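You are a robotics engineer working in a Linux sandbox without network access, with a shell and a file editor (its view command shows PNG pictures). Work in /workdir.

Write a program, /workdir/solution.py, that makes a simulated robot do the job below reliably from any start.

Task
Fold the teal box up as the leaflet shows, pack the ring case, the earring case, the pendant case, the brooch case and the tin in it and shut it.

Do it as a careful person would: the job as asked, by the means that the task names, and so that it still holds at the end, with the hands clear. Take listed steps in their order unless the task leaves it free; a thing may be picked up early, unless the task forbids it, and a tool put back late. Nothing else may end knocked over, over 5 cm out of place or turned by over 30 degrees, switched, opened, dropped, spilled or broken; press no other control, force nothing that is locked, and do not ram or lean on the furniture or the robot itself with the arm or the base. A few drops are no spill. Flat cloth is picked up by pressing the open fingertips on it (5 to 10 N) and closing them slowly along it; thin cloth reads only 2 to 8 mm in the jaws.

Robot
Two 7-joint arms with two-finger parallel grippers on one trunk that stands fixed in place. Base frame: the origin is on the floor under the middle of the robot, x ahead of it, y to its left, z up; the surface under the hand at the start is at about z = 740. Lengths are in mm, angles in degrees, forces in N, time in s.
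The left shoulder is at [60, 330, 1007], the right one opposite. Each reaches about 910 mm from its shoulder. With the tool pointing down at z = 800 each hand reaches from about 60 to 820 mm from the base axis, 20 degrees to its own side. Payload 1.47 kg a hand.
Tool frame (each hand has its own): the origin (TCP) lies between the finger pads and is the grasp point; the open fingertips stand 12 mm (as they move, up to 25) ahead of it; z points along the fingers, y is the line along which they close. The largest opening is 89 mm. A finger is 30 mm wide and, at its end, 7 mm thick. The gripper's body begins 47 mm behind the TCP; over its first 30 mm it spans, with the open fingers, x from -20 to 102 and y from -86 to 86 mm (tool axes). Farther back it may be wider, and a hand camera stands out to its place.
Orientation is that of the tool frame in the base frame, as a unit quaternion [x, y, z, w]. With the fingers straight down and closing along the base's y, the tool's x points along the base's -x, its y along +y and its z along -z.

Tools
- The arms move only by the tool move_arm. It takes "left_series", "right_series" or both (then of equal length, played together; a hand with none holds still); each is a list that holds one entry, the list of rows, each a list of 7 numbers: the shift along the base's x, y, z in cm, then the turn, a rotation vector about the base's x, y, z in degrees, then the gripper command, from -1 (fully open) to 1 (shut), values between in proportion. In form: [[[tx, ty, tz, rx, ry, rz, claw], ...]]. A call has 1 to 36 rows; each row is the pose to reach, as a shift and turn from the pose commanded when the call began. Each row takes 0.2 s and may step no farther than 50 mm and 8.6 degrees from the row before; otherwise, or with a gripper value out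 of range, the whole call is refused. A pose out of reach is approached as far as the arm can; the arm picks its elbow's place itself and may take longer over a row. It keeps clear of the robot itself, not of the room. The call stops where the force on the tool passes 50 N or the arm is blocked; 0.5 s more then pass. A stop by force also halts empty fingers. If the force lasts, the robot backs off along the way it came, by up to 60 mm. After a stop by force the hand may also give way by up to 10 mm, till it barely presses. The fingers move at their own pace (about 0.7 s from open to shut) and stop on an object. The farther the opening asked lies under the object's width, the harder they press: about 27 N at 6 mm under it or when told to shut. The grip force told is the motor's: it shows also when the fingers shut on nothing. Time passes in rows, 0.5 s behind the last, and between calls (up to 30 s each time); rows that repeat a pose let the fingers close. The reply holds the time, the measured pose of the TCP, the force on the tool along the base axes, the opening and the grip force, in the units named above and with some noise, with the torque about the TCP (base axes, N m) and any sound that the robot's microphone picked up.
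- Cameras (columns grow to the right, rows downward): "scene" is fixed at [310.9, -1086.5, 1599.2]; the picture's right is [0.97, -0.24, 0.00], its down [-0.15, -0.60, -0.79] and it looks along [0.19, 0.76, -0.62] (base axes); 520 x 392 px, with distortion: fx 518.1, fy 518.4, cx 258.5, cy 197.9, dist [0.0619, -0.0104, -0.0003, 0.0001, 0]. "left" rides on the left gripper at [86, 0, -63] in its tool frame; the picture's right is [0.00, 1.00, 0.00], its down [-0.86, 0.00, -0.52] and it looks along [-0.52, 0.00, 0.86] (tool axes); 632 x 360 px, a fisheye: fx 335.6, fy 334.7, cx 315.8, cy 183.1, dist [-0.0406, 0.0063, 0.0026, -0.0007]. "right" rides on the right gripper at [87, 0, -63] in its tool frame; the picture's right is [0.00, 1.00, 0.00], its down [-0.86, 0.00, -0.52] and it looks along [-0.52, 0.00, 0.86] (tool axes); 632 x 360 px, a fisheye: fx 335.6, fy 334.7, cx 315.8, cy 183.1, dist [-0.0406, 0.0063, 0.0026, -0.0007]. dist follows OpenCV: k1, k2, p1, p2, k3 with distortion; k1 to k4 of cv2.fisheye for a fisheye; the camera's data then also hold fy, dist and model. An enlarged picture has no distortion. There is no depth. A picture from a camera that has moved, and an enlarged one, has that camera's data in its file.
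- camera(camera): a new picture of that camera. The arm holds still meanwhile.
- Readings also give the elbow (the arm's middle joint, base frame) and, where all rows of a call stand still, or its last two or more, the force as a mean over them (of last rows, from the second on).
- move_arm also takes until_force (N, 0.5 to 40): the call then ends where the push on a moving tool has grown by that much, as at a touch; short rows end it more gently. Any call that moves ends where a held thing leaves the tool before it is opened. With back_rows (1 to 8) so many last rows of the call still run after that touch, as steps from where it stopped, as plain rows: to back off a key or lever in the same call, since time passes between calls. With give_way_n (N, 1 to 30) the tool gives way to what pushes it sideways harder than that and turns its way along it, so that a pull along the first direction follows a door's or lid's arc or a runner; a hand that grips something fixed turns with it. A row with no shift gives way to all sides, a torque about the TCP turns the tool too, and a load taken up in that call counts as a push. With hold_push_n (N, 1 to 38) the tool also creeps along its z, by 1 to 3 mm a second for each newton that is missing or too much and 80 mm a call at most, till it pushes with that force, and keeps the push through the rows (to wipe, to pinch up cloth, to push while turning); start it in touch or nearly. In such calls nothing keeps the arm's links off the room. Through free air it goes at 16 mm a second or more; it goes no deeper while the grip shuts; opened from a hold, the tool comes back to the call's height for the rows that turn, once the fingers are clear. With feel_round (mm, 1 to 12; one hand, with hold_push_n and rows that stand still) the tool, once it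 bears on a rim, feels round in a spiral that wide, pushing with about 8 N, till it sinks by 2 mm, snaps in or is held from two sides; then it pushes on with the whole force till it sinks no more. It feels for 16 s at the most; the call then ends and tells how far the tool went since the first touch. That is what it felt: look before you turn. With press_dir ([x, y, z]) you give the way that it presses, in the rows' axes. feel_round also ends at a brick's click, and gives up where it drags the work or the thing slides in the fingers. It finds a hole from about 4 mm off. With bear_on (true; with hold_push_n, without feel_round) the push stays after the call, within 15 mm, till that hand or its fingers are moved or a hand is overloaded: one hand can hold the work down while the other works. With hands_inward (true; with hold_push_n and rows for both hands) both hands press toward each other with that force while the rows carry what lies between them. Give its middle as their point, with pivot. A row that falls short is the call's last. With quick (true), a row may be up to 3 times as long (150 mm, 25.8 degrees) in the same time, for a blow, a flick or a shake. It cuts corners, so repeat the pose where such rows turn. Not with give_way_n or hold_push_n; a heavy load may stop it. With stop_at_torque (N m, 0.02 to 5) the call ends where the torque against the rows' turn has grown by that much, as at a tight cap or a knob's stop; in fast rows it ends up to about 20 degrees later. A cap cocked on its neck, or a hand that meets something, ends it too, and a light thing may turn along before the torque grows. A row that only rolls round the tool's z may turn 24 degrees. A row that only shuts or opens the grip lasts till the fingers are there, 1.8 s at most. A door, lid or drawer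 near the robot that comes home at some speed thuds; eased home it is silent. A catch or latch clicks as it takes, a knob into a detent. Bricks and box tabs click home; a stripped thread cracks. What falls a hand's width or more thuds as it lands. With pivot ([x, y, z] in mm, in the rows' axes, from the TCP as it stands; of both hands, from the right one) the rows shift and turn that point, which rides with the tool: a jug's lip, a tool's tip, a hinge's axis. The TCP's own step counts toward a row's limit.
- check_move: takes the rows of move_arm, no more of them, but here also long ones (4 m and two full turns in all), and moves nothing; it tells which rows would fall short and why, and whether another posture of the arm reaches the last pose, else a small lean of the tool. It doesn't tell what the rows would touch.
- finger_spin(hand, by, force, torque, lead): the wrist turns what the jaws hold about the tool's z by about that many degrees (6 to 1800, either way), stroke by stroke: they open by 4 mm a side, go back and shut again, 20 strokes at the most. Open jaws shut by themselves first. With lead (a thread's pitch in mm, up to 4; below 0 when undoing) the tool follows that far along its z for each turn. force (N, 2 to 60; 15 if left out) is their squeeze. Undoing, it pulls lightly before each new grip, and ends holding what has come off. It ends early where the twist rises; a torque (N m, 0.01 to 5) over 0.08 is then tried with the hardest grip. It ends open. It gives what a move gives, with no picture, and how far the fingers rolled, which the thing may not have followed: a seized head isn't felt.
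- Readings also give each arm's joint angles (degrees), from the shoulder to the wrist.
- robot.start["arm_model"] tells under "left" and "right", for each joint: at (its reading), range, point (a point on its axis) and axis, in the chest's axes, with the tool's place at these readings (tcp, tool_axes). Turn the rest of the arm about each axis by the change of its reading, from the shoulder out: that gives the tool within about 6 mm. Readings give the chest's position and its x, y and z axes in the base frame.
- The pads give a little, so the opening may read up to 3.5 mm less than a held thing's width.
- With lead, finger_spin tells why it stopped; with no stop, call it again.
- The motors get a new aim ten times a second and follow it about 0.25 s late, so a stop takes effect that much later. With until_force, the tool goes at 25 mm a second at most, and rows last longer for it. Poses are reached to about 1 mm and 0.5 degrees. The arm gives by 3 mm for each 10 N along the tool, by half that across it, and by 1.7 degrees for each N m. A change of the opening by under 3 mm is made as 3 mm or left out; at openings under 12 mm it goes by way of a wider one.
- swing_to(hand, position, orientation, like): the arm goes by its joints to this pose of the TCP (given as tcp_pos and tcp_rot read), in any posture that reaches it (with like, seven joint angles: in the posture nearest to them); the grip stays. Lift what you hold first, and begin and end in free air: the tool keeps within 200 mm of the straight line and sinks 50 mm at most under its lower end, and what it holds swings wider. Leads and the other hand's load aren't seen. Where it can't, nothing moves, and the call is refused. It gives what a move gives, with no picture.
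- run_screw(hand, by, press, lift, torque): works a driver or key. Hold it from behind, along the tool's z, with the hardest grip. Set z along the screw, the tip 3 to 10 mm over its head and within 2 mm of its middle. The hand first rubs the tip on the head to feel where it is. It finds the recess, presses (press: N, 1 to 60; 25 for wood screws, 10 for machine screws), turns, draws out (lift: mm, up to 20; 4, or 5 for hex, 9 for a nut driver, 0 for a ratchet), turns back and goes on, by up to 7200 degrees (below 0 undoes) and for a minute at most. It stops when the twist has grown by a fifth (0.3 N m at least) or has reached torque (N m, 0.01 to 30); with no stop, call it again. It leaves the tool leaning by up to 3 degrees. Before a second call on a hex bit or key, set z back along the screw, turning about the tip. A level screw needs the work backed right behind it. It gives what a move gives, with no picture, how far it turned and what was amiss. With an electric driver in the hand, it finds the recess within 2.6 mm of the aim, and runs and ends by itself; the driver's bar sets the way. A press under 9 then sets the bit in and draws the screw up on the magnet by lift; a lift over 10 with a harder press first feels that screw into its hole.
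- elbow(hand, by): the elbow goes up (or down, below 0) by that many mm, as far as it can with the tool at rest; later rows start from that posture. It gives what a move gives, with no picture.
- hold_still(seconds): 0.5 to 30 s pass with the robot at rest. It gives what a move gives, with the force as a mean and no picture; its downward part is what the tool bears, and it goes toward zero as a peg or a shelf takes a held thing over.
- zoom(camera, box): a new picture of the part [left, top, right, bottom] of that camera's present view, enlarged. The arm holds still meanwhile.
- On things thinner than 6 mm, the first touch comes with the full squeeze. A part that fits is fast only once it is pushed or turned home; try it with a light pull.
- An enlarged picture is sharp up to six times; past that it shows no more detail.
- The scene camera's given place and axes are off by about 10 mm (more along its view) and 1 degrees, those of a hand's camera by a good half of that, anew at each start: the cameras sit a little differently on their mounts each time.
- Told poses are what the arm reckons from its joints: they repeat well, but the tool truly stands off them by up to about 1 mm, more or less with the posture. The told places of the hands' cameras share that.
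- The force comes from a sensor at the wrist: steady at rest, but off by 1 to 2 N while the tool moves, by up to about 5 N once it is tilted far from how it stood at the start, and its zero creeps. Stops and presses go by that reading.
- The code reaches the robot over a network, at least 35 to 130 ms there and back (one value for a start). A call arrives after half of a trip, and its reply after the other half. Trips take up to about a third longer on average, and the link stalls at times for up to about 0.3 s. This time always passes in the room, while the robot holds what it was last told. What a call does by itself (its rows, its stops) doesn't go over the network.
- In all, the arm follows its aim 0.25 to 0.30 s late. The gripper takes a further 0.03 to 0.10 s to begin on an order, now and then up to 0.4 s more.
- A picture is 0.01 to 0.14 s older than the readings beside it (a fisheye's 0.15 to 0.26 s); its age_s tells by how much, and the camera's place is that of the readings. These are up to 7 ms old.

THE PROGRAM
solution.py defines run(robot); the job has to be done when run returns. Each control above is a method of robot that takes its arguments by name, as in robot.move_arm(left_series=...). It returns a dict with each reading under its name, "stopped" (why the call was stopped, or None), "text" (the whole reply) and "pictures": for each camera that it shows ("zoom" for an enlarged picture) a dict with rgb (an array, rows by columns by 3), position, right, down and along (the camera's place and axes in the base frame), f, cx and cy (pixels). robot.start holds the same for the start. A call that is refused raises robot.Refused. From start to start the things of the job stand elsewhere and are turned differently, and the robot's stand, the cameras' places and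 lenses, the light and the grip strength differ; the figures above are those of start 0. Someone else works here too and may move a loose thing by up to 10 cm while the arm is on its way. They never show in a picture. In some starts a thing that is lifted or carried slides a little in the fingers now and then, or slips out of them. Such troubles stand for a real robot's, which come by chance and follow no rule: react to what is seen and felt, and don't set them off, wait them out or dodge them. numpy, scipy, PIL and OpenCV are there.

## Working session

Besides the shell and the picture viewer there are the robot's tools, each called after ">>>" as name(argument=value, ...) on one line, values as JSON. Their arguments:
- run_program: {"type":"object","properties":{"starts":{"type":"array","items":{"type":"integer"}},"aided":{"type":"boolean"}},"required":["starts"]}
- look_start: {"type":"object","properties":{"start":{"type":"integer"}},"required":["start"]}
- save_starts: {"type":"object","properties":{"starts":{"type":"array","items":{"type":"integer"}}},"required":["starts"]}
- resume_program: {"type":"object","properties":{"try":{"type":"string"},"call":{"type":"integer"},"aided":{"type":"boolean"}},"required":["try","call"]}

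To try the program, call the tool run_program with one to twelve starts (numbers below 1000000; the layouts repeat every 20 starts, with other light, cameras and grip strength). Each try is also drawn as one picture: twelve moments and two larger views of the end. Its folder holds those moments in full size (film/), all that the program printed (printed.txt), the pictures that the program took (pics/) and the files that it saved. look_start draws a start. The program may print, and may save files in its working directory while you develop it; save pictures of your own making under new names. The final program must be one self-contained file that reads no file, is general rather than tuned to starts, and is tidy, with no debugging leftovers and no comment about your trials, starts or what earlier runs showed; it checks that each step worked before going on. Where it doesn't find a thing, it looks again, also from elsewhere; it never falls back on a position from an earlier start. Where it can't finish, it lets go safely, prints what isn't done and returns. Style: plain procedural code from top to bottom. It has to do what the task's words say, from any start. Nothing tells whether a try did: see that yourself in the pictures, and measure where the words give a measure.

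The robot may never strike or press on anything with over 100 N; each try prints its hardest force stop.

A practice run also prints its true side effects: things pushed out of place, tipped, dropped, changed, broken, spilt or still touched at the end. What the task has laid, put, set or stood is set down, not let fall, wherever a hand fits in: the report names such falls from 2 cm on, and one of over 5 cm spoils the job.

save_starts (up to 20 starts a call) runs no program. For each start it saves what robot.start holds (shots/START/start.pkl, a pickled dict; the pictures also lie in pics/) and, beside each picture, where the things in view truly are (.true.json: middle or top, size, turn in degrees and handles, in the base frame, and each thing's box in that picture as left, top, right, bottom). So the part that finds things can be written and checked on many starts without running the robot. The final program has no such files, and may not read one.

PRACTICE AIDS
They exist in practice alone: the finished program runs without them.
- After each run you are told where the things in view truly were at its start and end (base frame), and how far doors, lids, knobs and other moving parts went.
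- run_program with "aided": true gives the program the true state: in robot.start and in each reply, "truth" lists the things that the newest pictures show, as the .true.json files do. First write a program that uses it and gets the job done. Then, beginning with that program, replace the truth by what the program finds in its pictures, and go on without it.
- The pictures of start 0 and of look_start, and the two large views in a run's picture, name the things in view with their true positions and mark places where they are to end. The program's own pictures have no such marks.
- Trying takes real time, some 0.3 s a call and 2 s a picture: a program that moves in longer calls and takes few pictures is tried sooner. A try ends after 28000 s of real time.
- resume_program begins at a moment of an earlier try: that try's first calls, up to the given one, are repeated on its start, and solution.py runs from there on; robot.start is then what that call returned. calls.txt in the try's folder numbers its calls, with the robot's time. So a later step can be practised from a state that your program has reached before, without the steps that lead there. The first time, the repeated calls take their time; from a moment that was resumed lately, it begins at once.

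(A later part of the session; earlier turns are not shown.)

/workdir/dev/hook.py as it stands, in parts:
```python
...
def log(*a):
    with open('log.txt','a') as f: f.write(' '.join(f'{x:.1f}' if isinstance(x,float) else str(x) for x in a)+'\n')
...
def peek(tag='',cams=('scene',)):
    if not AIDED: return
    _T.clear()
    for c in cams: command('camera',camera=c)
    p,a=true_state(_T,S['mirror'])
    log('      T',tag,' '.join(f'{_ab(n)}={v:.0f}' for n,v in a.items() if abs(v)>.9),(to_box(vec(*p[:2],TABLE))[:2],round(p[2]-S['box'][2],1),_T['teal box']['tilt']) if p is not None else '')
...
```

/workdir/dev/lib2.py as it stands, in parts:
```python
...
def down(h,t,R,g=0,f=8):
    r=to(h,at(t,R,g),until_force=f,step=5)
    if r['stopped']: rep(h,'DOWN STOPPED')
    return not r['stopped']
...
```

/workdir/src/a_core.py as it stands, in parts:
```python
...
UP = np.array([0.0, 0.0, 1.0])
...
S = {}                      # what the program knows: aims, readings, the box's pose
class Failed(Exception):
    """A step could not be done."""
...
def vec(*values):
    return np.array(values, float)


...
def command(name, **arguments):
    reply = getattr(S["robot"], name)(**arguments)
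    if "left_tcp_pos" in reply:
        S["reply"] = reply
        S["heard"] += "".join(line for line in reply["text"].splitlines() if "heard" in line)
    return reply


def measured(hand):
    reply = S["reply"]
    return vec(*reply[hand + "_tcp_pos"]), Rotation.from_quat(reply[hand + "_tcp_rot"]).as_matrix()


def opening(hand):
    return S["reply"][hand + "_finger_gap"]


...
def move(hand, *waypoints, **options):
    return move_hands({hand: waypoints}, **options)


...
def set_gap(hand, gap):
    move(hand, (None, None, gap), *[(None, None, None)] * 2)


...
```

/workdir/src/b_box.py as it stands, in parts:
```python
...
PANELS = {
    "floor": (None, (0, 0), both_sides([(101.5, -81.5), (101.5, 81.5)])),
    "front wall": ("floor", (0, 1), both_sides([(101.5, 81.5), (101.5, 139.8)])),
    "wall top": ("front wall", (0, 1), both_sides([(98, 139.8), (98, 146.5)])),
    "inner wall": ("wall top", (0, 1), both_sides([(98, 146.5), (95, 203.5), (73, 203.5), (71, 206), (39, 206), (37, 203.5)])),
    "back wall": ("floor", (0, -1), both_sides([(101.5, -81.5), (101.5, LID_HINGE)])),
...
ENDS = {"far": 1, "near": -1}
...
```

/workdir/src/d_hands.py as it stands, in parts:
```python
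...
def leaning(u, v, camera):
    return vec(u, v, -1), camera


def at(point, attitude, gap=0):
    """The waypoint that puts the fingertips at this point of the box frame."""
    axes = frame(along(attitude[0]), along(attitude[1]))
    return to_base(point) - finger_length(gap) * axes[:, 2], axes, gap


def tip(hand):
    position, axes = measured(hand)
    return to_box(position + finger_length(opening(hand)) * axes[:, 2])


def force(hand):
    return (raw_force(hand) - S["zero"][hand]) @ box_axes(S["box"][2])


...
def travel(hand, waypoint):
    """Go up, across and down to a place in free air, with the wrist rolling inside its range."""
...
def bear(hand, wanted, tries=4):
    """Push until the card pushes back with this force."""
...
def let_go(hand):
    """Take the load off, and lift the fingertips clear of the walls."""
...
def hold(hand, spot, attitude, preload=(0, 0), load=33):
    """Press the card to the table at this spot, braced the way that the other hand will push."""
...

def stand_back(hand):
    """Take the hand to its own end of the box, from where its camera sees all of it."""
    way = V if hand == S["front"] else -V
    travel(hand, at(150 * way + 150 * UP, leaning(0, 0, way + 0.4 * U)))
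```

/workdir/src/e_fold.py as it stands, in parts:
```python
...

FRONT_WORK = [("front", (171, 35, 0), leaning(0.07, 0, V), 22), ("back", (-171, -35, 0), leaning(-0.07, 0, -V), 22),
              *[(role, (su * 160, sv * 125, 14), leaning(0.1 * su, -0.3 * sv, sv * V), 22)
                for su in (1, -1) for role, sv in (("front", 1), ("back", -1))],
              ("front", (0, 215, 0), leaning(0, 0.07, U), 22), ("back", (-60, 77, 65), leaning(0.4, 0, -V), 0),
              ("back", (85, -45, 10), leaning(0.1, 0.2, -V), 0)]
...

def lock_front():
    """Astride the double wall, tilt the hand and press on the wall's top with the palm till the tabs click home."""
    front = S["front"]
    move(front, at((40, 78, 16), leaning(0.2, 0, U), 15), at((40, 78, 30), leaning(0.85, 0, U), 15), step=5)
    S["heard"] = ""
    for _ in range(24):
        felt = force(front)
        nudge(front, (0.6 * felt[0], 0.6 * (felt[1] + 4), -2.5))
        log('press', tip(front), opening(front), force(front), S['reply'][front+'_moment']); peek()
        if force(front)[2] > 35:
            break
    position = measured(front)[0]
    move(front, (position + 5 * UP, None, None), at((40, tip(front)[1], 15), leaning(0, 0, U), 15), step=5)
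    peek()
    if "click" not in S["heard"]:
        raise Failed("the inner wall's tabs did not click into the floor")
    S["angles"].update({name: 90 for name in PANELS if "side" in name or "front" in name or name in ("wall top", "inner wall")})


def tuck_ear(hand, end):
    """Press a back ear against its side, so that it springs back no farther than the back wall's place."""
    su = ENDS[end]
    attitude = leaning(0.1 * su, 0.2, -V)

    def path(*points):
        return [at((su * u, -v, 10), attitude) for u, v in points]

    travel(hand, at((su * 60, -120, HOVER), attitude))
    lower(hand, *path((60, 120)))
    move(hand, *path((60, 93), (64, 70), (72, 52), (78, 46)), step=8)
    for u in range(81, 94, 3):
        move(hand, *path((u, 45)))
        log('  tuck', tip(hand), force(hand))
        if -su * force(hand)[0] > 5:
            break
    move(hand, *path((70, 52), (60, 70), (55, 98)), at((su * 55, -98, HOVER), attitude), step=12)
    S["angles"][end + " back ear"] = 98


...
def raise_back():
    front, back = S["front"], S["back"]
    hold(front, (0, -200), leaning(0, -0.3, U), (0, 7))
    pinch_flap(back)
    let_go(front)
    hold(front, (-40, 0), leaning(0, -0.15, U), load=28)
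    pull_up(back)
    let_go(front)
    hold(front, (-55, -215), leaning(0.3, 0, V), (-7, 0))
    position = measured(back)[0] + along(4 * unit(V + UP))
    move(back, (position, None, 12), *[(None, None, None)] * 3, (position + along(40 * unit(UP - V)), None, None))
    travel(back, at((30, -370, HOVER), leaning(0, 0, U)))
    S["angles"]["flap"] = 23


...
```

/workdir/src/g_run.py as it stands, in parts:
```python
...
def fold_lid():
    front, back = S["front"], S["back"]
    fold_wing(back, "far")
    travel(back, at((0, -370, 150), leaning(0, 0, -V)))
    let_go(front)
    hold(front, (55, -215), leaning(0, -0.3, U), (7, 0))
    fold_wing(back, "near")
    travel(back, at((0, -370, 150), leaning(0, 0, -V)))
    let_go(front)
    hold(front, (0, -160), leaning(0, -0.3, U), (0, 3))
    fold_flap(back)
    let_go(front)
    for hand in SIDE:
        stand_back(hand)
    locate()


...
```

```bash
cd /workdir && cat runs/020_start0/log.txt | cut -c1-200 | tail -40; echo ------; cat runs/021_start0/log.txt | cut -c1-200 | tail -40; tail -32 runs/020_start0/solution.py; tail -22 runs/021_start0/solution.py
```

```text
[0] t=307.3 r tcp=[-94.6  76.2  87.8] F=[-0.6 -0.1  1.2] gap=0.0 
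      90.4 59.9 119.6 tab [75.2  3.6] 87.9 87.9 0
[1] t=308.6 r tcp=[-94.6  76.5  87. ] F=[-1.3 -0.9  4.3] gap=0.0 
      90.4 60.0 119.6 tab [75.3  3.6] 88.0 88.0 0
[2] t=309.9 r tcp=[-94.8  76.3  86.9] F=[ 0.3 -0.3  5.8] gap=0.0 
      90.4 60.0 119.5 tab [75.2  3.6] 88.0 88.0 0
[3] t=311.3 r tcp=[-94.8  76.3  86.6] F=[-0.8 -1.6  8.8] gap=0.0 
      90.4 60.1 119.4 tab [75.2  3.6] 88.0 88.0 0
[4] t=312.7 r tcp=[-94.8  76.3  86.5] F=[-1.1 -1.4 11.4] gap=0.0 
      90.4 60.2 119.3 tab [75.2  3.6] 88.0 88.0 0
[5] t=314.0 r tcp=[-94.6  76.3  86.4] F=[-1.3 -1.  13.9] gap=0.0 
      90.4 60.3 119.2 tab [75.1  3.6] 88.0 88.0 0
[6] t=315.4 r tcp=[-94.7  76.2  86.4] F=[ 0.4  0.3 14.5] gap=0.0 
      90.4 60.4 119.2 tab [75.2  3.6] 88.0 88.0 0
[] t=318.1 l tcp=[ 1.8 77.7 49.4] F=[ 0.1 -1.9  0.1] gap=13.7 
     loose 90.0 64.8 109.6 tab [69.6  3.4] 88.1 88.1 0
[7] t=319.4 r tcp=[-94.9  76.8  85.8] F=[-2.2 -1.  18.1] gap=0.0 
      89.6 66.6 107.5 tab [69.2  3.4] 88.1 88.1 0
[8] t=320.8 r tcp=[-95.   76.6  85.3] F=[-1.3 -1.  19.8] gap=0.0 
      89.5 70.7 103.7 tab [69.4  2.9] 88.3 88.3 0
[9] t=322.1 r tcp=[-95.1  76.6  85.3] F=[-0.6 -1.2 22.3] gap=0.0 
      89.5 70.8 103.6 tab [69.4  2.9] 88.3 88.3 0
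[10] t=323.4 r tcp=[-95.   76.4  85.3] F=[-1.  -1.7 24.1] gap=0.0 
      89.5 70.9 103.5 tab [69.4  2.9] 88.3 88.3 0
[11] t=324.7 r tcp=[-95.   76.4  85.3] F=[-1.3 -1.7 26.6] gap=0.0 
      89.5 70.9 103.4 tab [69.3  2.9] 88.3 88.3 0
[12] t=326.0 r tcp=[-95.1  76.3  85.2] F=[ 1.3  0.3 28. ] gap=0.0 
      89.5 71.0 103.4 tab [69.4  2.9] 88.3 88.3 0
[13] t=327.3 r tcp=[-95.1  76.4  85.2] F=[-2.3 -2.7 32.5] gap=0.0 
      89.5 71.1 103.2 tab [69.3  2.9] 88.3 88.3 0
[14] t=328.6 r tcp=[-95.2  76.3  85.1] F=[-0.3 -1.2 34. ] gap=0.0 
      89.5 71.1 103.1 tab [69.2  2.9] 88.3 88.3 0
[15] t=330.0 r tcp=[-95.2  76.2  85. ] F=[-0.6 -0.8 36.5] gap=0.0 
      89.5 71.2 103.0 tab [69.2  2.9] 88.3 88.3 0
[] t=331.7 l tcp=[ 1.8 77.9 49.6] F=[ 1.1 -0.5  0. ] gap=13.3 
     tight 89.5 71.1 103.2 tab [69.3  2.9] 88.3 88.3 0
[] t=331.7 r tcp=[-95.2  76.1  85.1] F=[-0.7 -0.9 36.7] gap=0.0 
     up 90.4 69.7 110.3 tab [75.2  2.6] 88.3 88.3 0
     open 90.4 69.9 109.0 tab [74.1  2.6] 88.4 88.4 0
     end 89.9 69.6 109.3 tab [74.1  2.7] 88.3 88.4 0
------
      90.2 80.0 99.2 tab [74.1  1.4] 88.8 88.8 0
[9] t=364.8 l tcp=[-1.1 75.9 86.3] F=[-0.8  0.1 21.9] gap=0.0 
      90.2 80.0 99.2 tab [74.1  1.4] 88.8 88.8 0
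[10] t=366.1 l tcp=[-1.1 75.7 86.2] F=[-1.2  0.5 24.8] gap=0.0 
      90.4 80.2 99.0 tab [74.1  1.4] 88.8 88.8 0
[11] t=367.4 l tcp=[-1.1 75.6 85.8] F=[-2.1  1.1 27.7] gap=0.0 
      90.4 83.1 96.2 tab [74.1  1.1] 88.9 88.9 0
[12] t=368.7 l tcp=[-1.1 75.8 85.6] F=[-0.2  0.7 29.8] gap=0.0 
      90.4 84.5 94.7 tab [74.   0.9] 89.0 89.0 0
[13] t=370.1 l tcp=[-1.1 75.8 85.4] F=[-1.8  0.3 32.9] gap=0.0 
      90.4 86.2 93.0 tab [74.   0.7] 89.1 89.1 0
[14] t=371.4 l tcp=[-1.1 75.8 85.3] F=[-0.8  0.1 34. ] gap=0.0 
      90.4 87.0 92.4 tab [74.2  0.6] 89.1 89.1 0
[15] t=372.7 l tcp=[-1.2 75.8 85.2] F=[-0.9  0.5 36.7] gap=0.0 
      90.4 88.0 92.4 tab [75.2  0.5] 89.1 89.1 0
time: 372.7
left_tcp_pos: [533.2, 91.7, 825.2]
left_tcp_rot: [0.695, 0.719, 0.007, 0.015]
left_contact_force: [-0.9, 0.0, 36.5]
left_mean force: [-1.06, 0.17, 36.55]
left_moment: [0.09, 0.05, -0.01]
left_finger_gap: 0.0
left_grasp_force: 20.8
left_joint angles: [30.5, 20.8, -4.0, 115.4, 1.8, 41.9, 117.5]
left_elbow: [193.9, 254.9, 1262.1]
right_tcp_pos: [470.8, -112.8, 914.0]
right_tcp_rot: [0.711, -0.688, -0.104, -0.1]
right_contact_force: [0.3, -0.1, 0.3]
right_mean force: [0.19, 0.0, 0.26]
right_moment: [-0.01, 0.04, -0.01]
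right_finger_gap: 0.0
right_grasp_force: 20.9
right_joint angles: [48.8, -0.8, -26.7, 129.2, 20.8, 47.7, 96.5]
right_elbow: [105.9, -313.0, 1301.0]
left joints allow a turn about the tool's z of: [330.0, -90.0]
chest position: [-0.5, -0.3, 1007.0]
chest axes: [[1.0, 0.0, 0.0007], [0.0, 1.0, 0.0001], [-0.0007, -0.0001, 1.0]]
     up 89.5 88.1 91.2 tab [74.1  0.6] 89.2 89.2 0
     end 89.5 88.1 91.2 tab [74.1  0.6] nan 89.2 0
  ANG a {'wall top': 88.1, 'right back ear': -39.0, 'front wall': 89.5, 'inner wall': 91.2, 'left front ear': 89.6, 'right front ear': 89.6, 'right side': 89.2, 'left back ear': 77.9} [527.0, 21.0, 74
    for w in (((108,62),),((95,60),),((84,54),(74,45),(66,33),(62,15)),((66,-8),(72,-26))):
        to(h,*[P(*p) for p in w],STILL,step=10); print('  ear',w[-1],Fl(h).round(1),tr(name),tr(name.split()[0]+' side'))
    to(h,P(64,0),P(60,30),P(56,50),P(56,50,100),step=12); print('  rest',tr(name),tr(name.split()[0]+' side'))
PROF=np.array([[0,0],[-7,0],[-14,10],[-14,40.]])
def pad(phi,th,r):
    """(v,z) of the leading finger's pad corner when it bears on the inner wall"""
    wt=np.interp(th,[0,60,110,180],[0,13,20,90])
    T=np.array([81.5,1.5])+58.3*np.array(cs(phi))+6.7*np.array(cs(phi+wt))
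    a=phi+th; e=np.array(cs(a)); n=np.array([e[1],-e[0]])
    if a<90: return T+57*e+1.5*n+[14,-13]
    k=np.argmin(PROF@n); return T+r*e+n*(1.5-PROF[k]@n)-e*(np.array([-4,0])@e)
def frontup(h):
    R=tool((0,.05,-1),(1,0,0)); out=np.array([0,1.,0]); hinge=np.array([0,145,1.5])
    to(h,at((0,215,110),R),at(hinge+out*70+Z*60,R))
    seat(h,hinge,out,58.5,R,16); lift(h,out,58.5,0,40,16,5); letgo(h,out,22)
    seat(h,hinge,out,58.5,R,8); lift(h,out,58.5,12,60,8,5)
    R=tool((0,0,-1),(1,0,0))
    to(h,*[at((0,*pad(phi,60,47)),R) for phi in np.arange(8,86,7)],STILL); rep(h,'front up'); allang()
def a1(tag=''):
    shot('scene'); T=truth(); g=lambda n:T.get('teal box '+n,{}).get('now',np.nan)
    fw,wt,iw=g('front wall'),g('wall top'),g('inner wall')
    P=np.array([81.5,1.5])+58.3*np.array(cs(fw))+6.7*np.array(cs(fw+wt))+59.5*np.array(cs(fw+wt+iw))
    print('    ',tag,fw,wt,iw,'tab',P.round(1),g('left side'),g('right side'),T.get('teal box',{}).get('tilt'))
def run(robot):
    init(robot); setbox(); resync(); h=BH
    nudge(h,(0,0,3)); zero(h)
    for i in range(16):
        F=Fl(h); nudge(h,(.6*F[0],.6*F[1],-2.0)); rep(h,f'{i}'); a1()
        if i==6: to(FH,(None,None,claw_of(13),4)); rep(FH); a1('loose')
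        if Fl(h)[2]>44: break
    to(FH,(None,None,claw_of(8),4)); rep(FH); a1('tight'); rep(h)
    nudge(h,(0,0,20)); a1('up'); to(FH,(None,None,claw_of(30),4)); a1('open');  nudge(h,(0,0,40)); to(FH,(S['cmd'][FH][0]+Z*90,None,None)); a1('end')
def frontup(h):
    R=tool((0,.05,-1),(1,0,0)); out=np.array([0,1.,0]); hinge=np.array([0,145,1.5])
    to(h,at((0,215,110),R),at(hinge+out*70+Z*60,R))
    seat(h,hinge,out,58.5,R,16); lift(h,out,58.5,0,40,16,5); letgo(h,out,22)
    seat(h,hinge,out,58.5,R,8); lift(h,out,58.5,12,60,8,5)
    R=tool((0,0,-1),(1,0,0))
    to(h,*[at((0,*pad(phi,60,47)),R) for phi in np.arange(8,86,7)],STILL); rep(h,'front up'); allang()
def a1(tag=''):
    shot('scene'); T=truth(); g=lambda n:T.get('teal box '+n,{}).get('now',np.nan)
    fw,wt,iw=g('front wall'),g('wall top'),g('inner wall')
    P=np.array([81.5,1.5])+58.3*np.array(cs(fw))+6.7*np.array(cs(fw+wt))+59.5*np.array(cs(fw+wt+iw))
    print('    ',tag,fw,wt,iw,'tab',P.round(1),g('left side'),g('right side'),T.get('teal box',{}).get('tilt'))
def run(robot):
    init(robot); setbox(); resync(); h=FH
    free(BH); to(BH,at((-70,-120,150),tool((0,.3,-1),(0,-1,0))))
    R=tool((0,0,-1),(0,1,0))
    to(h,(None,None,1,4),at((0,77,110),R),at((0,77,80),R),STILL); zero(h); down(h,(0,77,66),R,f=5)
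    for i in range(16):
        F=Fl(h); nudge(h,(.6*F[0],.6*F[1],-2.0)); rep(h,f'{i}'); a1()
        if Fl(h)[2]>44: break
    print(S['r']['text'])
    nudge(h,(0,0,30)); a1('up'); nudge(h,(0,60,100)); a1('end'); snap('a',B(0,60,30),50); shot('left','l')
```

View /workdir/runs/048_start1/film.png

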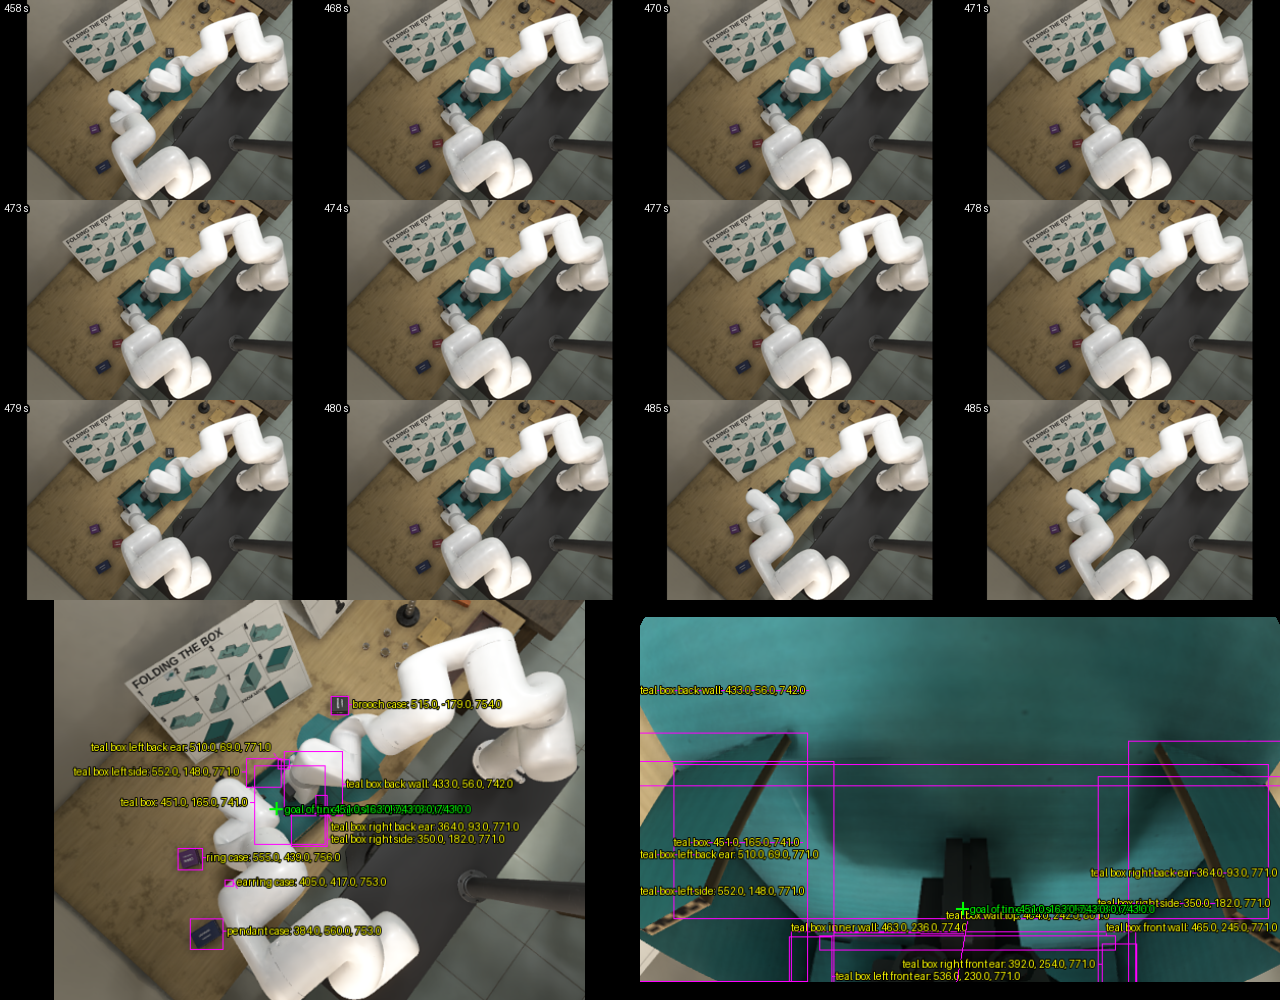

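```bash
cd /workdir && python3 - <<'P'
import re
s=open('src/e_fold.py').read()
s=s.replace("0.6 * (felt[1] + 4), -2.5))","0.6 * (felt[1] + 10), -2.5))")
open('src/e_fold.py','w').write(s)
P
dev/B 044_start1 277 'S["heard"]="";S["load"]={back:vec(0,-8,33)};S["aim"][back]=(*measured(back),0);bear(back,S["load"][back])
lock_front()'
```

```text
(no output)
```

>>> resume_program(try="044_start1", call=276, aided=true)

```text
start 1: the program ran to its end; ended at 486 s after 33 calls; force stops 0; side effects: order box is still touched; order box inner is still touched; picture: runs/049_start1/film.png
truly, at the start (base frame, mm): teal box middle [453.0, 142.0, 741.0], turned 144.0 degrees; ring case middle [555.0, 439.0, 756.0], turned -121.0 degrees; teal box inside top [452.0, 141.0, 743.0], turned 144.0 degrees; earring case middle [405.0, 417.0, 753.0], turned -133.0 degrees; pendant case middle [384.0, 560.0, 753.0], turned 70.0 degrees; brooch case middle [514.0, -178.0, 754.0], turned 130.0 degrees; tin middle [336.0, -277.0, 752.0], turned 109.0 degrees; teal box left back ear middle [494.0, -22.0, 741.0], turned to 0.0 degrees (shut 90.0, open 0.0); teal box back wall middle [387.0, 53.0, 741.0], turned to -0.0 degrees (shut 90.0, open 0.0); teal box left side middle [558.0, 65.0, 741.0], turned to 0.0 degrees (shut 90.0, open 0.0); teal box left lid wing middle [419.0, -106.0, 741.0], turned to 0.0 degrees (shut 90.0, open 0.0); teal box lid middle [325.0, -32.0, 741.0], turned to -0.0 degrees (shut 90.0, open 0.0); teal box left front ear middle [621.0, 152.0, 741.0], turned to -0.0 degrees (shut 90.0, open 0.0); teal box right back ear middle [284.0, 132.0, 741.0], turned to 0.0 degrees (shut 90.0, open 0.0); teal box lid flap middle [265.0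, -114.0, 741.0], turned to 0.0 degrees (shut 90.0, open 0.0); leaflet middle [767.0, 0.0, 873.0], turned -105.0 degrees
truly, at the end (base frame, mm): teal box middle [451.0, 166.0, 741.0], turned 171.0 degrees; ring case middle [555.0, 439.0, 756.0], turned -121.0 degrees; teal box inside top [451.0, 164.0, 743.0], turned 171.0 degrees; earring case middle [405.0, 417.0, 753.0], turned -133.0 degrees; pendant case middle [384.0, 560.0, 753.0], turned 70.0 degrees; brooch case middle [515.0, -179.0, 754.0], turned 130.0 degrees; teal box left front ear middle [536.0, 232.0, 771.0], turned to 89.6 degrees (shut 90.0, open 0.0); teal box front wall middle [464.0, 247.0, 771.0], turned to 89.6 degrees (shut 90.0, open 0.0); teal box inner wall middle [463.0, 240.0, 772.0], turned to 97.9 degrees (shut 90.0, open 0.0); teal box wall top middle [464.0, 243.0, 800.0], turned to 81.3 degrees (shut 90.0, open 0.0); teal box back wall middle [433.0, 57.0, 742.0], turned to 0.0 degrees (shut 90.0, open 0.0); teal box left back ear middle [510.0, 70.0, 771.0], turned to 76.8 degrees (shut 90.0, open 0.0); teal box right back ear middle [365.0, 94.0, 771.0], turned to 76.7 degrees (shut 90.0, open 0.0); teal box left side middle [552.0, 149.0, 771.0], turned to 89.0 degrees (shut 90.0, open 0.0); teal box right side middle [350.0, 183.0, 771.0], turned to 89.0 degrees (shut 90.0, open 0.0); teal box right front ear middle [392.0, 255.0, 771.0], turned to 89.6 degrees (shut 90.0, open 0.0)
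truly, parts that move: teal box left back ear turns from 90 (shut) to 0 (open) degrees: 0 at the start, 0 to 76.8 on the way, 76.8 at the end; teal box back wall turns from 90 (shut) to 0 (open) degrees: -0 at the start, -0 to -0 on the way, 0 at the end; teal box left side turns from 90 (shut) to 0 (open) degrees: 0 at the start, 0 to 89 on the way, 89 at the end; teal box left lid wing turns from 90 (shut) to 0 (open) degrees: 0 at the start, 0 to 0 on the way, 0 at the end; teal box lid turns from 90 (shut) to 0 (open) degrees: -0 at the start, -0 to -0 on the way, -0 at the end; teal box left front ear turns from 90 (shut) to 0 (open) degrees: -0 at the start, -0 to 90 on the way, 89.6 at the end; teal box right back ear turns from 90 (shut) to 0 (open) degrees: 0 at the start, 0 to 76.8 on the way, 76.7 at the end; teal box lid flap turns from 90 (shut) to 0 (open) degrees: 0 at the start, 0 to 0 on the way, 0 at the end
```

```bash
cd /workdir && dev/L 049_start1 130 | tail -50
```

```text
=== 049_start1
MARK lock_front  call 281 t 463.8 [18, 16, -6, 134, 4, 29, 1] [40, 32, 8, 115, 12, 18, 136]
press [40.8 80.6 28.9] 14.4 [-0.9 -4.   2.9] [-0.14, 0.06, -0.04]
      T  fw=90 wt=54 iw=121 fs=88 ffe=90 fbe=77 ns=88 nfe=90 nbe=77 (array([1.4, 2.4]), np.float64(-0.2), 0)
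press [41.  82.8 27.9] 14.7 [ 0.2 -5.5  3.5] [-0.17, -0.01, -0.07]
      T  fw=90 wt=57 iw=121 fs=88 ffe=90 fbe=77 ns=88 nfe=90 nbe=77 (array([1.3, 2.6]), np.float64(-0.4), 0)
press [41.2 84.  25.5] 15.4 [-0.6 -7.4  4.7] [-0.15, 0.0, -0.1]
      T  fw=90 wt=59 iw=120 fs=88 ffe=90 fbe=77 ns=88 nfe=90 nbe=77 (array([1.4, 3.2]), np.float64(-0.1), 0)
press [41.3 84.8 23.6] 15.7 [-0.3 -8.8  5.6] [-0.15, 0.0, -0.08]
      T  fw=90 wt=60 iw=120 fs=88 ffe=90 fbe=77 ns=88 nfe=90 nbe=77 (array([1.4, 3.4]), np.float64(-0.1), 0)
press [41.3 85.1 21.8] 15.7 [ 0.2 -9.1  5.8] [-0.11, 0.01, -0.05]
      T  fw=90 wt=60 iw=120 fs=88 ffe=90 fbe=77 ns=88 nfe=90 nbe=77 (array([1.3, 4.2]), np.float64(-0.1), 0)
press [41.3 85.3 20.6] 15.4 [-1.8 -9.9  9.9] [-0.08, 0.13, 0.01]
      T  fw=90 wt=60 iw=119 fs=88 ffe=90 fbe=77 ns=88 nfe=90 nbe=77 (array([1.3, 4.2]), np.float64(-0.1), 0)
press [41.3 85.4 20.2] 15.4 [-0.7 -9.5 14.7] [-0.06, 0.34, 0.01]
      T  fw=90 wt=61 iw=119 fs=88 ffe=90 fbe=77 ns=88 nfe=90 nbe=77 (array([1.3, 4.2]), np.float64(-0.1), 0)
press [41.2 85.6 19.8] 15.4 [-2.  -9.5 19.4] [-0.02, 0.53, 0.02]
      T  fw=90 wt=63 iw=117 fs=88 ffe=90 fbe=77 ns=88 nfe=90 nbe=77 (array([1.2, 4.4]), np.float64(-0.1), 0)
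press [40.9 85.2 19.3] 15.4 [-0.5 -9.3 22.8] [-0.01, 0.69, 0.03]
      T  fw=90 wt=67 iw=113 fs=88 ffe=90 fbe=77 ns=88 nfe=90 nbe=77 (array([1.2, 4.4]), np.float64(-0.1), 0)
   call 301 t 478.9  ['heard: click, click']
press [41.  85.4 17.4] 15.4 [  0.2 -10.3  25.1] [0.05, 0.9, 0.1]
      T  fw=90 wt=80 iw=100 fs=89 ffe=90 fbe=77 ns=89 nfe=90 nbe=77 (array([1.2, 4.4]), np.float64(-0.1), 0)
press [41.  85.3 17.2] 15.4 [ -1.1 -10.1  30.3] [0.06, 1.03, 0.1]
      T  fw=90 wt=81 iw=99 fs=89 ffe=90 fbe=77 ns=89 nfe=90 nbe=77 (array([1.2, 4.4]), np.float64(-0.1), 0)
press [40.9 85.1 16.6] 15.4 [ -2.  -10.1  34.2] [0.13, 1.34, 0.1]
      T  fw=90 wt=85 iw=96 fs=89 ffe=90 fbe=77 ns=89 nfe=90 nbe=77 (array([1.2, 4.4]), np.float64(-0.1), 0)
press [40.7 85.2 16.5] 15.4 [-0.4 -9.7 38.3] [0.1, 1.45, 0.07]
      T  fw=90 wt=85 iw=95 fs=89 ffe=90 fbe=77 ns=89 nfe=90 nbe=77 (array([1.2, 4.4]), np.float64(-0.1), 0)
      T  fw=90 wt=81 iw=98 fs=89 ffe=90 fbe=77 ns=89 nfe=90 nbe=77 (array([1.2, 4.6]), np.float64(0.1), 0)
MARK end call 310 t 486.2 [8, 15, 4, 132, -1, 32, 3] [40, 32, 9, 115, 12, 17, 135]
```

```bash
cd /workdir && python3 - <<'P'
s=open('src/e_fold.py').read()
a=s.index("def lock_front():"); b=s.index("def tuck_ear(")
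s=s[:a]+'''def lock_front():
    """Astride the double wall, tilt the hand and press on the wall's top with the palm, while the inner
    finger keeps the tabs over their slots. The hand stays there and holds the box down."""
    front = S["front"]
    move(front, at((40, 78, 16), leaning(0.2, 0, U), 15), at((40, 78, 30), PALM_PRESS, 15), step=5)
    S["heard"] = ""
    for lean in (10, 13, 16):
        for load in (6, 18, 28, 38):
            if S["heard"].count("click") < 2:
                bear(front, vec(0, -lean, load))
                log('press', tip(front), opening(front), force(front)); peek()
    if "click" not in S["heard"]:
        raise Failed("the inner wall's tabs did not click into the floor")
    for load in (32, 42, 30):
        S["load"][front] = vec(0, 0, load)
        bear(front, S["load"][front])
        log('home', tip(front), opening(front), force(front)); peek()
    S["angles"].update({name: 90 for name in PANELS if "side" in name or "front" in name or name in ("wall top", "inner wall")})


'''+s[b:]
s=s.replace('''("front", (0, 215, 0), leaning(0, 0.07, U), 22), ("back", (-60, 77, 65), leaning(0.4, 0, -V), 0),''','''("front", (0, 215, 0), leaning(0, 0.07, U), 22), ("front", (40, 80, 17), PALM_PRESS, 0),''')
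s=s.replace('''FRONT_WORK = [''','''PALM_PRESS = leaning(0.85, 0, U)
FRONT_WORK = [''',1)
open('src/e_fold.py','w').write(s)
s=open('src/g_run.py').read()
s=s.replace('''    lock_front()
    for end in ENDS:
        tuck_ear(back, end)
    stand_back(back)
    set_gap(front, 25)
    let_go(front)
''','''    lock_front()
    let_go(back)
    for end in ENDS:
        tuck_ear(back, end)
    stand_back(back)
    move(front, (measured(front)[0] + 2 * UP, None, 25), (None, None, None), (None, None, None))
    let_go(front)
''')
open('src/g_run.py','w').write(s)
P
dev/B 044_start1 277 'S["heard"]="";S["load"]={back:vec(0,-8,33)};S["aim"][back]=(*measured(back),0);bear(back,S["load"][back])
finish_front();raise_back();fold_lid()'
```

```text
(no output)
```

>>> resume_program(try="044_start1", call=276, aided=true)

```text
start 1: the program ran to its end; ended at 591 s after 79 calls; force stops 0; side effects: none; picture: runs/050_start1/film.png
truly, at the start (base frame, mm): teal box middle [453.0, 142.0, 741.0], turned 144.0 degrees; ring case middle [555.0, 439.0, 756.0], turned -121.0 degrees; teal box inside top [452.0, 141.0, 743.0], turned 144.0 degrees; earring case middle [405.0, 417.0, 753.0], turned -133.0 degrees; pendant case middle [384.0, 560.0, 753.0], turned 70.0 degrees; brooch case middle [514.0, -178.0, 754.0], turned 130.0 degrees; tin middle [336.0, -277.0, 752.0], turned 109.0 degrees; teal box left back ear middle [494.0, -22.0, 741.0], turned to 0.0 degrees (shut 90.0, open 0.0); teal box back wall middle [387.0, 53.0, 741.0], turned to -0.0 degrees (shut 90.0, open 0.0); teal box left side middle [558.0, 65.0, 741.0], turned to 0.0 degrees (shut 90.0, open 0.0); teal box left lid wing middle [419.0, -106.0, 741.0], turned to 0.0 degrees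 (shut 90.0, open 0.0); teal box lid middle [325.0, -32.0, 741.0], turned to -0.0 degrees (shut 90.0, open 0.0); teal box left front ear middle [621.0, 152.0, 741.0], turned to -0.0 degrees (shut 90.0, open 0.0); teal box right back ear middle [284.0, 132.0, 741.0], turned to 0.0 degrees (shut 90.0, open 0.0); teal box lid flap middle [265.0, -114.0, 741.0], turned to 0.0 degrees (shut 90.0, open 0.0); leaflet middle [767.0, 0.0, 873.0], turned -105.0 degrees
truly, at the end (base frame, mm): teal box middle [421.0, 191.0, 742.0], turned 173.0 degrees; ring case middle [555.0, 439.0, 756.0], turned -121.0 degrees; teal box inside top [421.0, 189.0, 743.0], turned 173.0 degrees; earring case middle [405.0, 417.0, 753.0], turned -133.0 degrees; pendant case middle [384.0, 560.0, 753.0], turned 70.0 degrees; brooch case middle [516.0, -179.0, 754.0], turned 131.0 degrees; tin middle [336.0, -277.0, 752.0], turned 109.0 degrees; teal box left back ear middle [484.0, 109.0, 771.0], turned to 98.9 degrees (shut 90.0, open 0.0); teal box right back ear middle [339.0, 126.0, 771.0], turned to 96.0 degrees (shut 90.0, open 0.0); teal box back wall middle [407.0, 81.0, 742.0], turned to -0.0 degrees (shut 90.0, open 0.0); teal box lid middle [393.0, -23.0, 741.0], turned to 0.0 degrees (shut 90.0, open 0.0); teal box left side middle [522.0, 178.0, 771.0], turned to 89.2 degrees (shut 90.0, open 0.0); teal box right side middle [320.0, 204.0, 771.0], turned to 89.2 degrees (shut 90.0, open 0.0); teal box wall top middle [431.0, 269.0, 800.0], turned to 89.2 degrees (shut 90.0, open 0.0); teal box inner wall middle [431.0, 265.0, 771.0], turned to 90.1 degrees (shut 90.0, open 0.0); teal box right lid wing middle [275.0, -11.0, 742.0], turned to 0.1 degrees (shut 90.0, open 0.0)
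truly, parts that move: teal box left back ear turns from 90 (shut) to 0 (open) degrees: 0 at the start, 0 to 172 on the way, 98.9 at the end; teal box back wall turns from 90 (shut) to 0 (open) degrees: -0 at the start, -0.1 to -0 on the way, -0 at the end; teal box left side turns from 90 (shut) to 0 (open) degrees: 0 at the start, 0 to 89.2 on the way, 89.2 at the end; teal box left lid wing turns from 90 (shut) to 0 (open) degrees: 0 at the start, 0 to 0.1 on the way, 0.1 at the end; teal box lid turns from 90 (shut) to 0 (open) degrees: -0 at the start, -0 to 0.1 on the way, 0 at the end; teal box left front ear turns from 90 (shut) to 0 (open) degrees: -0 at the start, -0 to 90.2 on the way, 89.6 at the end; teal box right back ear turns from 90 (shut) to 0 (open) degrees: 0 at the start, 0 to 172 on the way, 96 at the end; teal box lid flap turns from 90 (shut) to 0 (open) degrees: 0 at the start, 0 to 0 on the way, 0 at the end
```

```bash
cd /workdir && dev/L 050_start1 170 | tail -120
```

```text
=== 050_start1
MARK finish_front  call 281 t 463.8 [18, 16, -6, 134, 4, 29, 1] [40, 32, 8, 115, 12, 18, 136]
MARK lock_front  call 281 t 463.8 [18, 16, -6, 134, 4, 29, 1] [40, 32, 8, 115, 12, 18, 136]
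press [41.  84.2 25.3] 15.4 [-0.3 -7.   4.2]
      T  fw=90 wt=59 iw=120 fs=88 ffe=90 fbe=77 ns=88 nfe=90 nbe=77 (array([1.4, 3.4]), np.float64(-0.1), 0)
press [41.3 85.3 20.1] 15.4 [-1.8 -8.7 16.2]
      T  fw=90 wt=61 iw=118 fs=88 ffe=90 fbe=77 ns=88 nfe=90 nbe=77 (array([1.3, 4.2]), np.float64(-0.1), 0)
   call 293 t 478.2  ['heard: click, click']
press [41.1 85.5 17.4] 15.4 [-0.7 -9.4 26.9]
      T  fw=90 wt=80 iw=100 fs=89 ffe=90 fbe=77 ns=89 nfe=90 nbe=77 (array([1.2, 4.4]), np.float64(-0.1), 0)
home [40.9 85.2 16.7] 14.7 [-0.6 -2.2 30.3]
      T  fw=90 wt=84 iw=96 fs=89 ffe=90 fbe=77 ns=89 nfe=90 nbe=77 (array([1.2, 4.4]), np.float64(-0.1), 0)
home [40.8 84.4 16. ] 14.4 [-0.1  0.4 39.5]
      T  fw=90 wt=89 iw=91 fs=89 ffe=90 fbe=77 ns=89 nfe=90 nbe=77 (array([1.2, 4.4]), np.float64(-0.1), 0)
home [40.8 84.6 16. ] 14.4 [ 2.4  0.2 30.9]
      T  fw=90 wt=89 iw=91 fs=89 ffe=90 fbe=77 ns=89 nfe=90 nbe=77 (array([1.2, 4.4]), np.float64(-0.1), 0)
MARK tuck_ear right far call 304 t 489.0 [24, 21, -12, 161, -3, -41, 8] [42, 20, 7, 113, 11, 32, 138]
  tuck [ 80.1 -45.1  10. ] [-0.8  0.1 -0.3]
  tuck [ 83.5 -44.1  10.3] [-0.9  0.2 -0. ]
  tuck [ 84.4 -44.1  10.2] [-4.6 -0.5  2. ]
  tuck [ 85.2 -43.7  10. ] [-7.2 -1.3  2.7]
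MARK tuck_ear right near call 312 t 508.7 [24, 21, -12, 161, -2, -41, 8] [40, 17, 2, 114, 4, 36, 136]
  tuck [-80.7 -44.9  10.3] [ 2.3 -0.8  0.6]
  tuck [-81.1 -44.9  10.6] [ 5.6 -0.4  0.8]
  LOC 324 [451.6 163.5  -9. ] err [-0.1 -2.2 -0.1] fw=90/86 wt=89/90 iw=90/90 ffe=90/90 fbe=99/98 nfe=90/90 nbe=96/98
MARK slide_box  call 324 t 537.9 [-58, -14, 59, 133, 15, 55, 50] [40, 9, 3, 115, 0, 56, 121]
  LOC 327 [451.5 163.1  -9. ] err [-0.2 -2.6 -0.1] fw=90/84 wt=89/89 iw=90/90 ffe=90/89 fbe=99/98 nbe=96/96
  LOC 336 [452.  163.2  -9. ] err [ 0.3 -2.6 -0. ] fw=90/86 wt=89/89 iw=90/90 fbe=99/98 nbe=96/96
  LOC 339 [453.1 164.5  -9. ] err [ 1.5 -1.3 -0.2] fw=90/87 wt=89/89 iw=90/90 ffe=90/90 fbe=99/98 nbe=96/96
  LOC 348 [454.4 167.   -8.8] err [2.8 1.2 0.1] fw=90/90 wt=89/89 iw=90/90 fs=89/89 ffe=90/90 fbe=99/99 ns=89/90 nbe=96/96
  LOC 355 [421.3 188.7  -7.3] err [ 0.  -2.4  0.2] fw=90/86 wt=89/89 iw=90/90 ffe=90/90 fbe=99/99 nbe=96/96
MARK raise_back  call 355 t 585.6 [-54, -24, 49, 142, 22, 57, 42] [43, 10, 5, 114, -1, 56, 123]
   call 356 t 591.4  ['left hand out of reach, approached as far as the arm can: row 10 (row 10: the arm would meet the other arm; short by 14.0 mm and 3.0 degrees)']
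 File "solution.py", line 597, in hold
    travel(hand, at((*spot, HOVER), attitude))
    ~~~~~~^^^^^^^^^^^^^^^^^^^^^^^^^^^^^^^^^^^^
  File "solution.py", line 564, in travel
    move(hand, (vec(*p0[:2], top), R0, None), (vec(*(p0 + p1)[:2] / 2, top), halfway, gap),
    ~~~~^^^^^^^^^^^^^^^^^^^^^^^^^^^^^^^^^^^^^^^^^^^^^^^^^^^^^^^^^^^^^^^^^^^^^^^^^^^^^^^^^^^
         (vec(*p1[:2], top), R1, gap), waypoint, step=35)
         ^^^^^^^^^^^^^^^^^^^^^^^^^^^^^^^^^^^^^^^^^^^^^^^^
  File "solution.py", line 151, in move
    return move_hands({hand: waypoints}, **options)
  File "solution.py", line 140, in move_hands
    raise Failed("a pose was out of reach")
<run_path>.Failed: a pose was out of reach

MARK end call 356 t 591.4 [-32, -17, 57, 136, 34, 54, 18] [43, 8, 5, 117, -1, 54, 123]
```

```bash
cd /workdir && nproc && free -g | head -2 && python3 - <<'P'
s=open('src/d_hands.py').read()
a=s.index("def stand_back(")
s=s[:a]+'''def stand_back(hand, distance=150):
    """Take the hand to its own end of the box, from where its camera sees all of it."""
    way = V if hand == S["front"] else -V
    travel(hand, at(distance * way + 150 * UP, leaning(0, 0, way + 0.4 * U)))
    if abs(S["reply"][hand + "_joint angles"][2]) > 25:
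        command("elbow", hand=hand, by=200)
'''
open('src/d_hands.py','w').write(s)
s=open('src/e_fold.py').read()
s=s.replace('''    hold(front, (0, -200), leaning(0, -0.3, U), (0, 7))
''','''    stand_back(back, 370)
    hold(front, (0, -200), leaning(0, -0.3, U), (0, 7))
''')
open('src/e_fold.py','w').write(s)
s=open('src/g_run.py').read()
s=s.replace("travel(back, at((0, -370, 150), leaning(0, 0, -V)))","stand_back(back, 370)")
open('src/g_run.py','w').write(s)
P
grep -n "^35[0-9]\|^34[89]" runs/050_start1/calls.txt | cut -c1-150; tail -3 runs/050_start1/calls.txt | cut -c1-200
dev/B 050_start1 355 'stand_back(front);raise_back();fold_lid()'
```

```text
2
               total        used        free      shared  buff/cache   available
Mem:               3           0           3           0           0           3
348:348 574.1 s move_arm
349:349 577.3 s move_arm
350:350 580.1 s move_arm
351:351 583.2 s move_arm
352:352 585.6 s move_arm
353:353 585.7 s camera
354:354 585.9 s camera
355:355 591.4 s move_arm
353 585.7 s camera
354 585.9 s camera
355 591.4 s move_arm
```

>>> resume_program(try="050_start1", call=354, aided=true)

```text
start 1: the program ran to its end; ended at 789 s after 122 calls; force stops 0; side effects: order box lid is still touched; picture: runs/051_start1/film.png
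truly, at the start (base frame, mm): teal box middle [453.0, 142.0, 741.0], turned 144.0 degrees; ring case middle [555.0, 439.0, 756.0], turned -121.0 degrees; teal box inside top [452.0, 141.0, 743.0], turned 144.0 degrees; earring case middle [405.0, 417.0, 753.0], turned -133.0 degrees; pendant case middle [384.0, 560.0, 753.0], turned 70.0 degrees; brooch case middle [514.0, -178.0, 754.0], turned 130.0 degrees; tin middle [336.0, -277.0, 752.0], turned 109.0 degrees; teal box left back ear middle [494.0, -22.0, 741.0], turned to 0.0 degrees (shut 90.0, open 0.0); teal box back wall middle [387.0, 53.0, 741.0], turned to -0.0 degrees (shut 90.0, open 0.0); teal box left side middle [558.0, 65.0, 741.0], turned to 0.0 degrees (shut 90.0, open 0.0); teal box left lid wing middle [419.0, -106.0, 741.0], turned to 0.0 degrees (shut 90.0, open 0.0); teal box lid middle [325.0, -32.0, 741.0], turned to -0.0 degrees (shut 90.0, open 0.0); teal box left front ear middle [621.0, 152.0, 741.0], turned to -0.0 degrees (shut 90.0, open 0.0); teal box right back ear middle [284.0, 132.0, 741.0], turned to 0.0 degrees (shut 90.0, open 0.0); teal box lid flap middle [265.0, -114.0, 741.0], turned to 0.0 degrees (shut 90.0, open 0.0); leaflet middle [767.0, 0.0, 873.0], turned -105.0 degrees
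truly, at the end (base frame, mm): teal box middle [417.0, 189.0, 742.0], turned 173.0 degrees; ring case middle [555.0, 439.0, 756.0], turned -121.0 degrees; teal box inside top [417.0, 187.0, 744.0], turned 173.0 degrees; earring case middle [405.0, 417.0, 753.0], turned -133.0 degrees; pendant case middle [384.0, 560.0, 753.0], turned 70.0 degrees; brooch case middle [516.0, -179.0, 754.0], turned 131.0 degrees; tin middle [336.0, -277.0, 752.0], turned 109.0 degrees; teal box left lid wing middle [492.0, -41.0, 764.0], turned to 80.5 degrees (shut 90.0, open 0.0); teal box lid middle [392.0, -26.0, 741.0], turned to 0.0 degrees (shut 90.0, open 0.0); teal box back wall middle [405.0, 79.0, 741.0], turned to 0.4 degrees (shut 90.0, open 0.0); teal box lid flap middle [381.0, -124.0, 751.0], turned to 22.4 degrees (shut 90.0, open 0.0); teal box left back ear middle [481.0, 107.0, 771.0], turned to 98.8 degrees (shut 90.0, open 0.0); teal box right lid wing middle [273.0, -15.0, 742.0], turned to 0.2 degrees (shut 90.0, open 0.0); teal box right back ear middle [336.0, 122.0, 771.0], turned to 96.0 degrees (shut 90.0, open 0.0); teal box left side middle [519.0, 177.0, 771.0], turned to 89.2 degrees (shut 90.0, open 0.0); teal box right side middle [316.0, 200.0, 771.0], turned to 89.2 degrees (shut 90.0, open 0.0)
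truly, parts that move: teal box left back ear turns from 90 (shut) to 0 (open) degrees: 0 at the start, 0 to 172 on the way, 98.8 at the end; teal box back wall turns from 90 (shut) to 0 (open) degrees: -0 at the start, -0.1 to 90.6 on the way, 0.4 at the end; teal box left side turns from 90 (shut) to 0 (open) degrees: 0 at the start, 0 to 89.2 on the way, 89.2 at the end; teal box left lid wing turns from 90 (shut) to 0 (open) degrees: 0 at the start, 0 to 172 on the way, 80.5 at the end; teal box lid turns from 90 (shut) to 0 (open) degrees: -0 at the start, -0.5 to 10.2 on the way, 0 at the end; teal box left front ear turns from 90 (shut) to 0 (open) degrees: -0 at the start, -0 to 90.2 on the way, 89.6 at the end; teal box right back ear turns from 90 (shut) to 0 (open) degrees: 0 at the start, 0 to 172 on the way, 96 at the end; teal box lid flap turns from 90 (shut) to 0 (open) degrees: 0 at the start, -8.7 to 44.1 on the way, 22.4 at the end
```

```bash
cd /workdir; dev/L 051_start1 170 | tail -120
```

```text
=== 051_start1
   call 357 t 588.8  ['left hand out of reach, approached as far as the arm can: row 1']
MARK raise_back  call 357 t 588.8 [-46, -18, 43, 139, 15, 55, 47] [43, 10, 5, 114, -1, 56, 123]
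  LOC 361 [420.  190.4  -7.2] err [-1.3 -0.7  0.2] fs=89/89 fbe=99/99 ns=89/86 nbe=96/96
  LOC 371 [421.8 189.7  -7.3] err [ 0.4 -0.4  0. ] fs=89/89 fbe=99/99 ns=89/89 nbe=96/96
MARK pinch_flap right call 371 t 609.1 [-2, 24, 41, 137, -4, 16, 31] [31, -20, -5, 146, -2, 54, 103]
  carry 38 13.9 3.7 [  29.7 -336.4   31.3]
pinched [  29.3 -309.9   17.6] 3.2 [0.8 2.2 1.1]
      T  f=44 fs=89 fbe=99 ns=89 nbe=96 (array([0.2, 0. ]), np.float64(-0.1), 0)
  LOC 394 [420.8 190.7  -7. ] err [-0.5  2.7  0.4] fw=90/90 wt=89/89 iw=90/90 f=44/48 ffe=90/90 ns=89/87 nbe=96/93
  LOC 404 [420.5 188.   -7.4] err [-0.6 -0.1 -0.1] wt=89/89 iw=90/90 f=44/44 fs=89/91 fbe=99/99 ns=89/89 nfe=90/90 nbe=96/94
MARK pull_up right call 404 t 663.7 [-27, 3, 47, 156, 17, 21, -3] [40, 12, -27, 148, 90, 47, -60]
  pull 6 213.2 3.6 -0.1 3.2
  pull 14 213.9 4.9 0.1 3.2
  pull 24 213.9 6.4 0.6 3.2
  pull 36 213.3 4.2 0.7 3.2
  pull 50 213.7 5.7 0.6 2.9
  pull 64 213.3 3.2 0.6 2.9
  pull 76 214.2 7.0 0.6 3.2
  pull 84 213.2 5.9 0.7 3.2
  pull 90 212.8 5.2 0.6 3.2
  pull 95 212.7 4.6 0.8 3.2
      T  wt=89 iw=90 bw=91 l=6 f=-9 fbe=99 ns=89 nfe=90 nbe=96 (array([-0.3, -0.3]), np.float64(-0.2), 0)
  LOC 420 [416.2 188.9  -6.6] err [-0.7 -0.1  0.1] f=44/44 fbe=99/99 ns=89/90 nbe=96/96
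  LOC 430 [416.8 189.2  -6.6] err [-0.3  0.3  0.1] f=44/44 fbe=99/99 ns=89/90 nbe=96/96
MARK fold_lid  call 432 t 712.5 [-44, -53, 108, 138, 74, 35, 93] [24, -11, -1, 144, 0, 46, 30]
MARK fold_wing right far call 432 t 712.5 [-44, -53, 108, 138, 74, 35, 93] [24, -11, -1, 144, 0, 46, 30]
  carry 38 11.0 2.9 [ 139.4 -232.1   33.2]
  carry 60 9.8 3.2 [ 138.6 -231.5   35.8]
  over 171 167.4 [-2.3  0.6  0.9]
  over 174 168.9 [-3.1 -0.5  2.3]
  over 177 169.0 [-3.6 -1.2  4.4]
  over 180 169.3 [-5.2 -2.8  8.7]
  LOC 466 [415.4 188.6  -6.5] err [-1.8 -0.2  0.2] f=22/23 fs=89/87 fbe=99/99 fww=80/78 nbe=96/96
  LOC 476 [415.1 187.5  -6.3] err [-2.1 -1.3  0.4] f=22/24 fs=89/89 fbe=99/99 fww=80/79 nbe=96/96
MARK fold_wing right near call 476 t 786.0 [-94, -37, 131, 120, 69, 44, -17] [32, -20, -6, 146, -2, 54, 103]
   call 477 t 788.8  ['right hand out of reach, approached as far as the arm can: row 7 (row 7: the arm would meet the other arm; short by 15.0 mm and 2.0 degrees)']
ion.py", line 740, in reach_edge
    travel(hand, at(spot + HOVER * UP, attitude))
    ~~~~~~^^^^^^^^^^^^^^^^^^^^^^^^^^^^^^^^^^^^^^^
  File "solution.py", line 564, in travel
    move(hand, (vec(*p0[:2], top), R0, None), (vec(*(p0 + p1)[:2] / 2, top), halfway, gap),
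    ~~~~^^^^^^^^^^^^^^^^^^^^^^^^^^^^^^^^^^^^^^^^^^^^^^^^^^^^^^^^^^^^^^^^^^^^^^^^^^^^^^^^^^^
         (vec(*p1[:2], top), R1, gap), waypoint, step=35)
         ^^^^^^^^^^^^^^^^^^^^^^^^^^^^^^^^^^^^^^^^^^^^^^^^
  File "solution.py", line 151, in move
    return move_hands({hand: waypoints}, **options)
  File "solution.py", line 140, in move_hands
    raise Failed("a pose was out of reach")
<run_path>.Failed: a pose was out of reach

MARK end call 477 t 788.8 [-94, -37, 131, 120, 69, 44, -17] [40, -19, 16, 144, 10, 56, 144]
```

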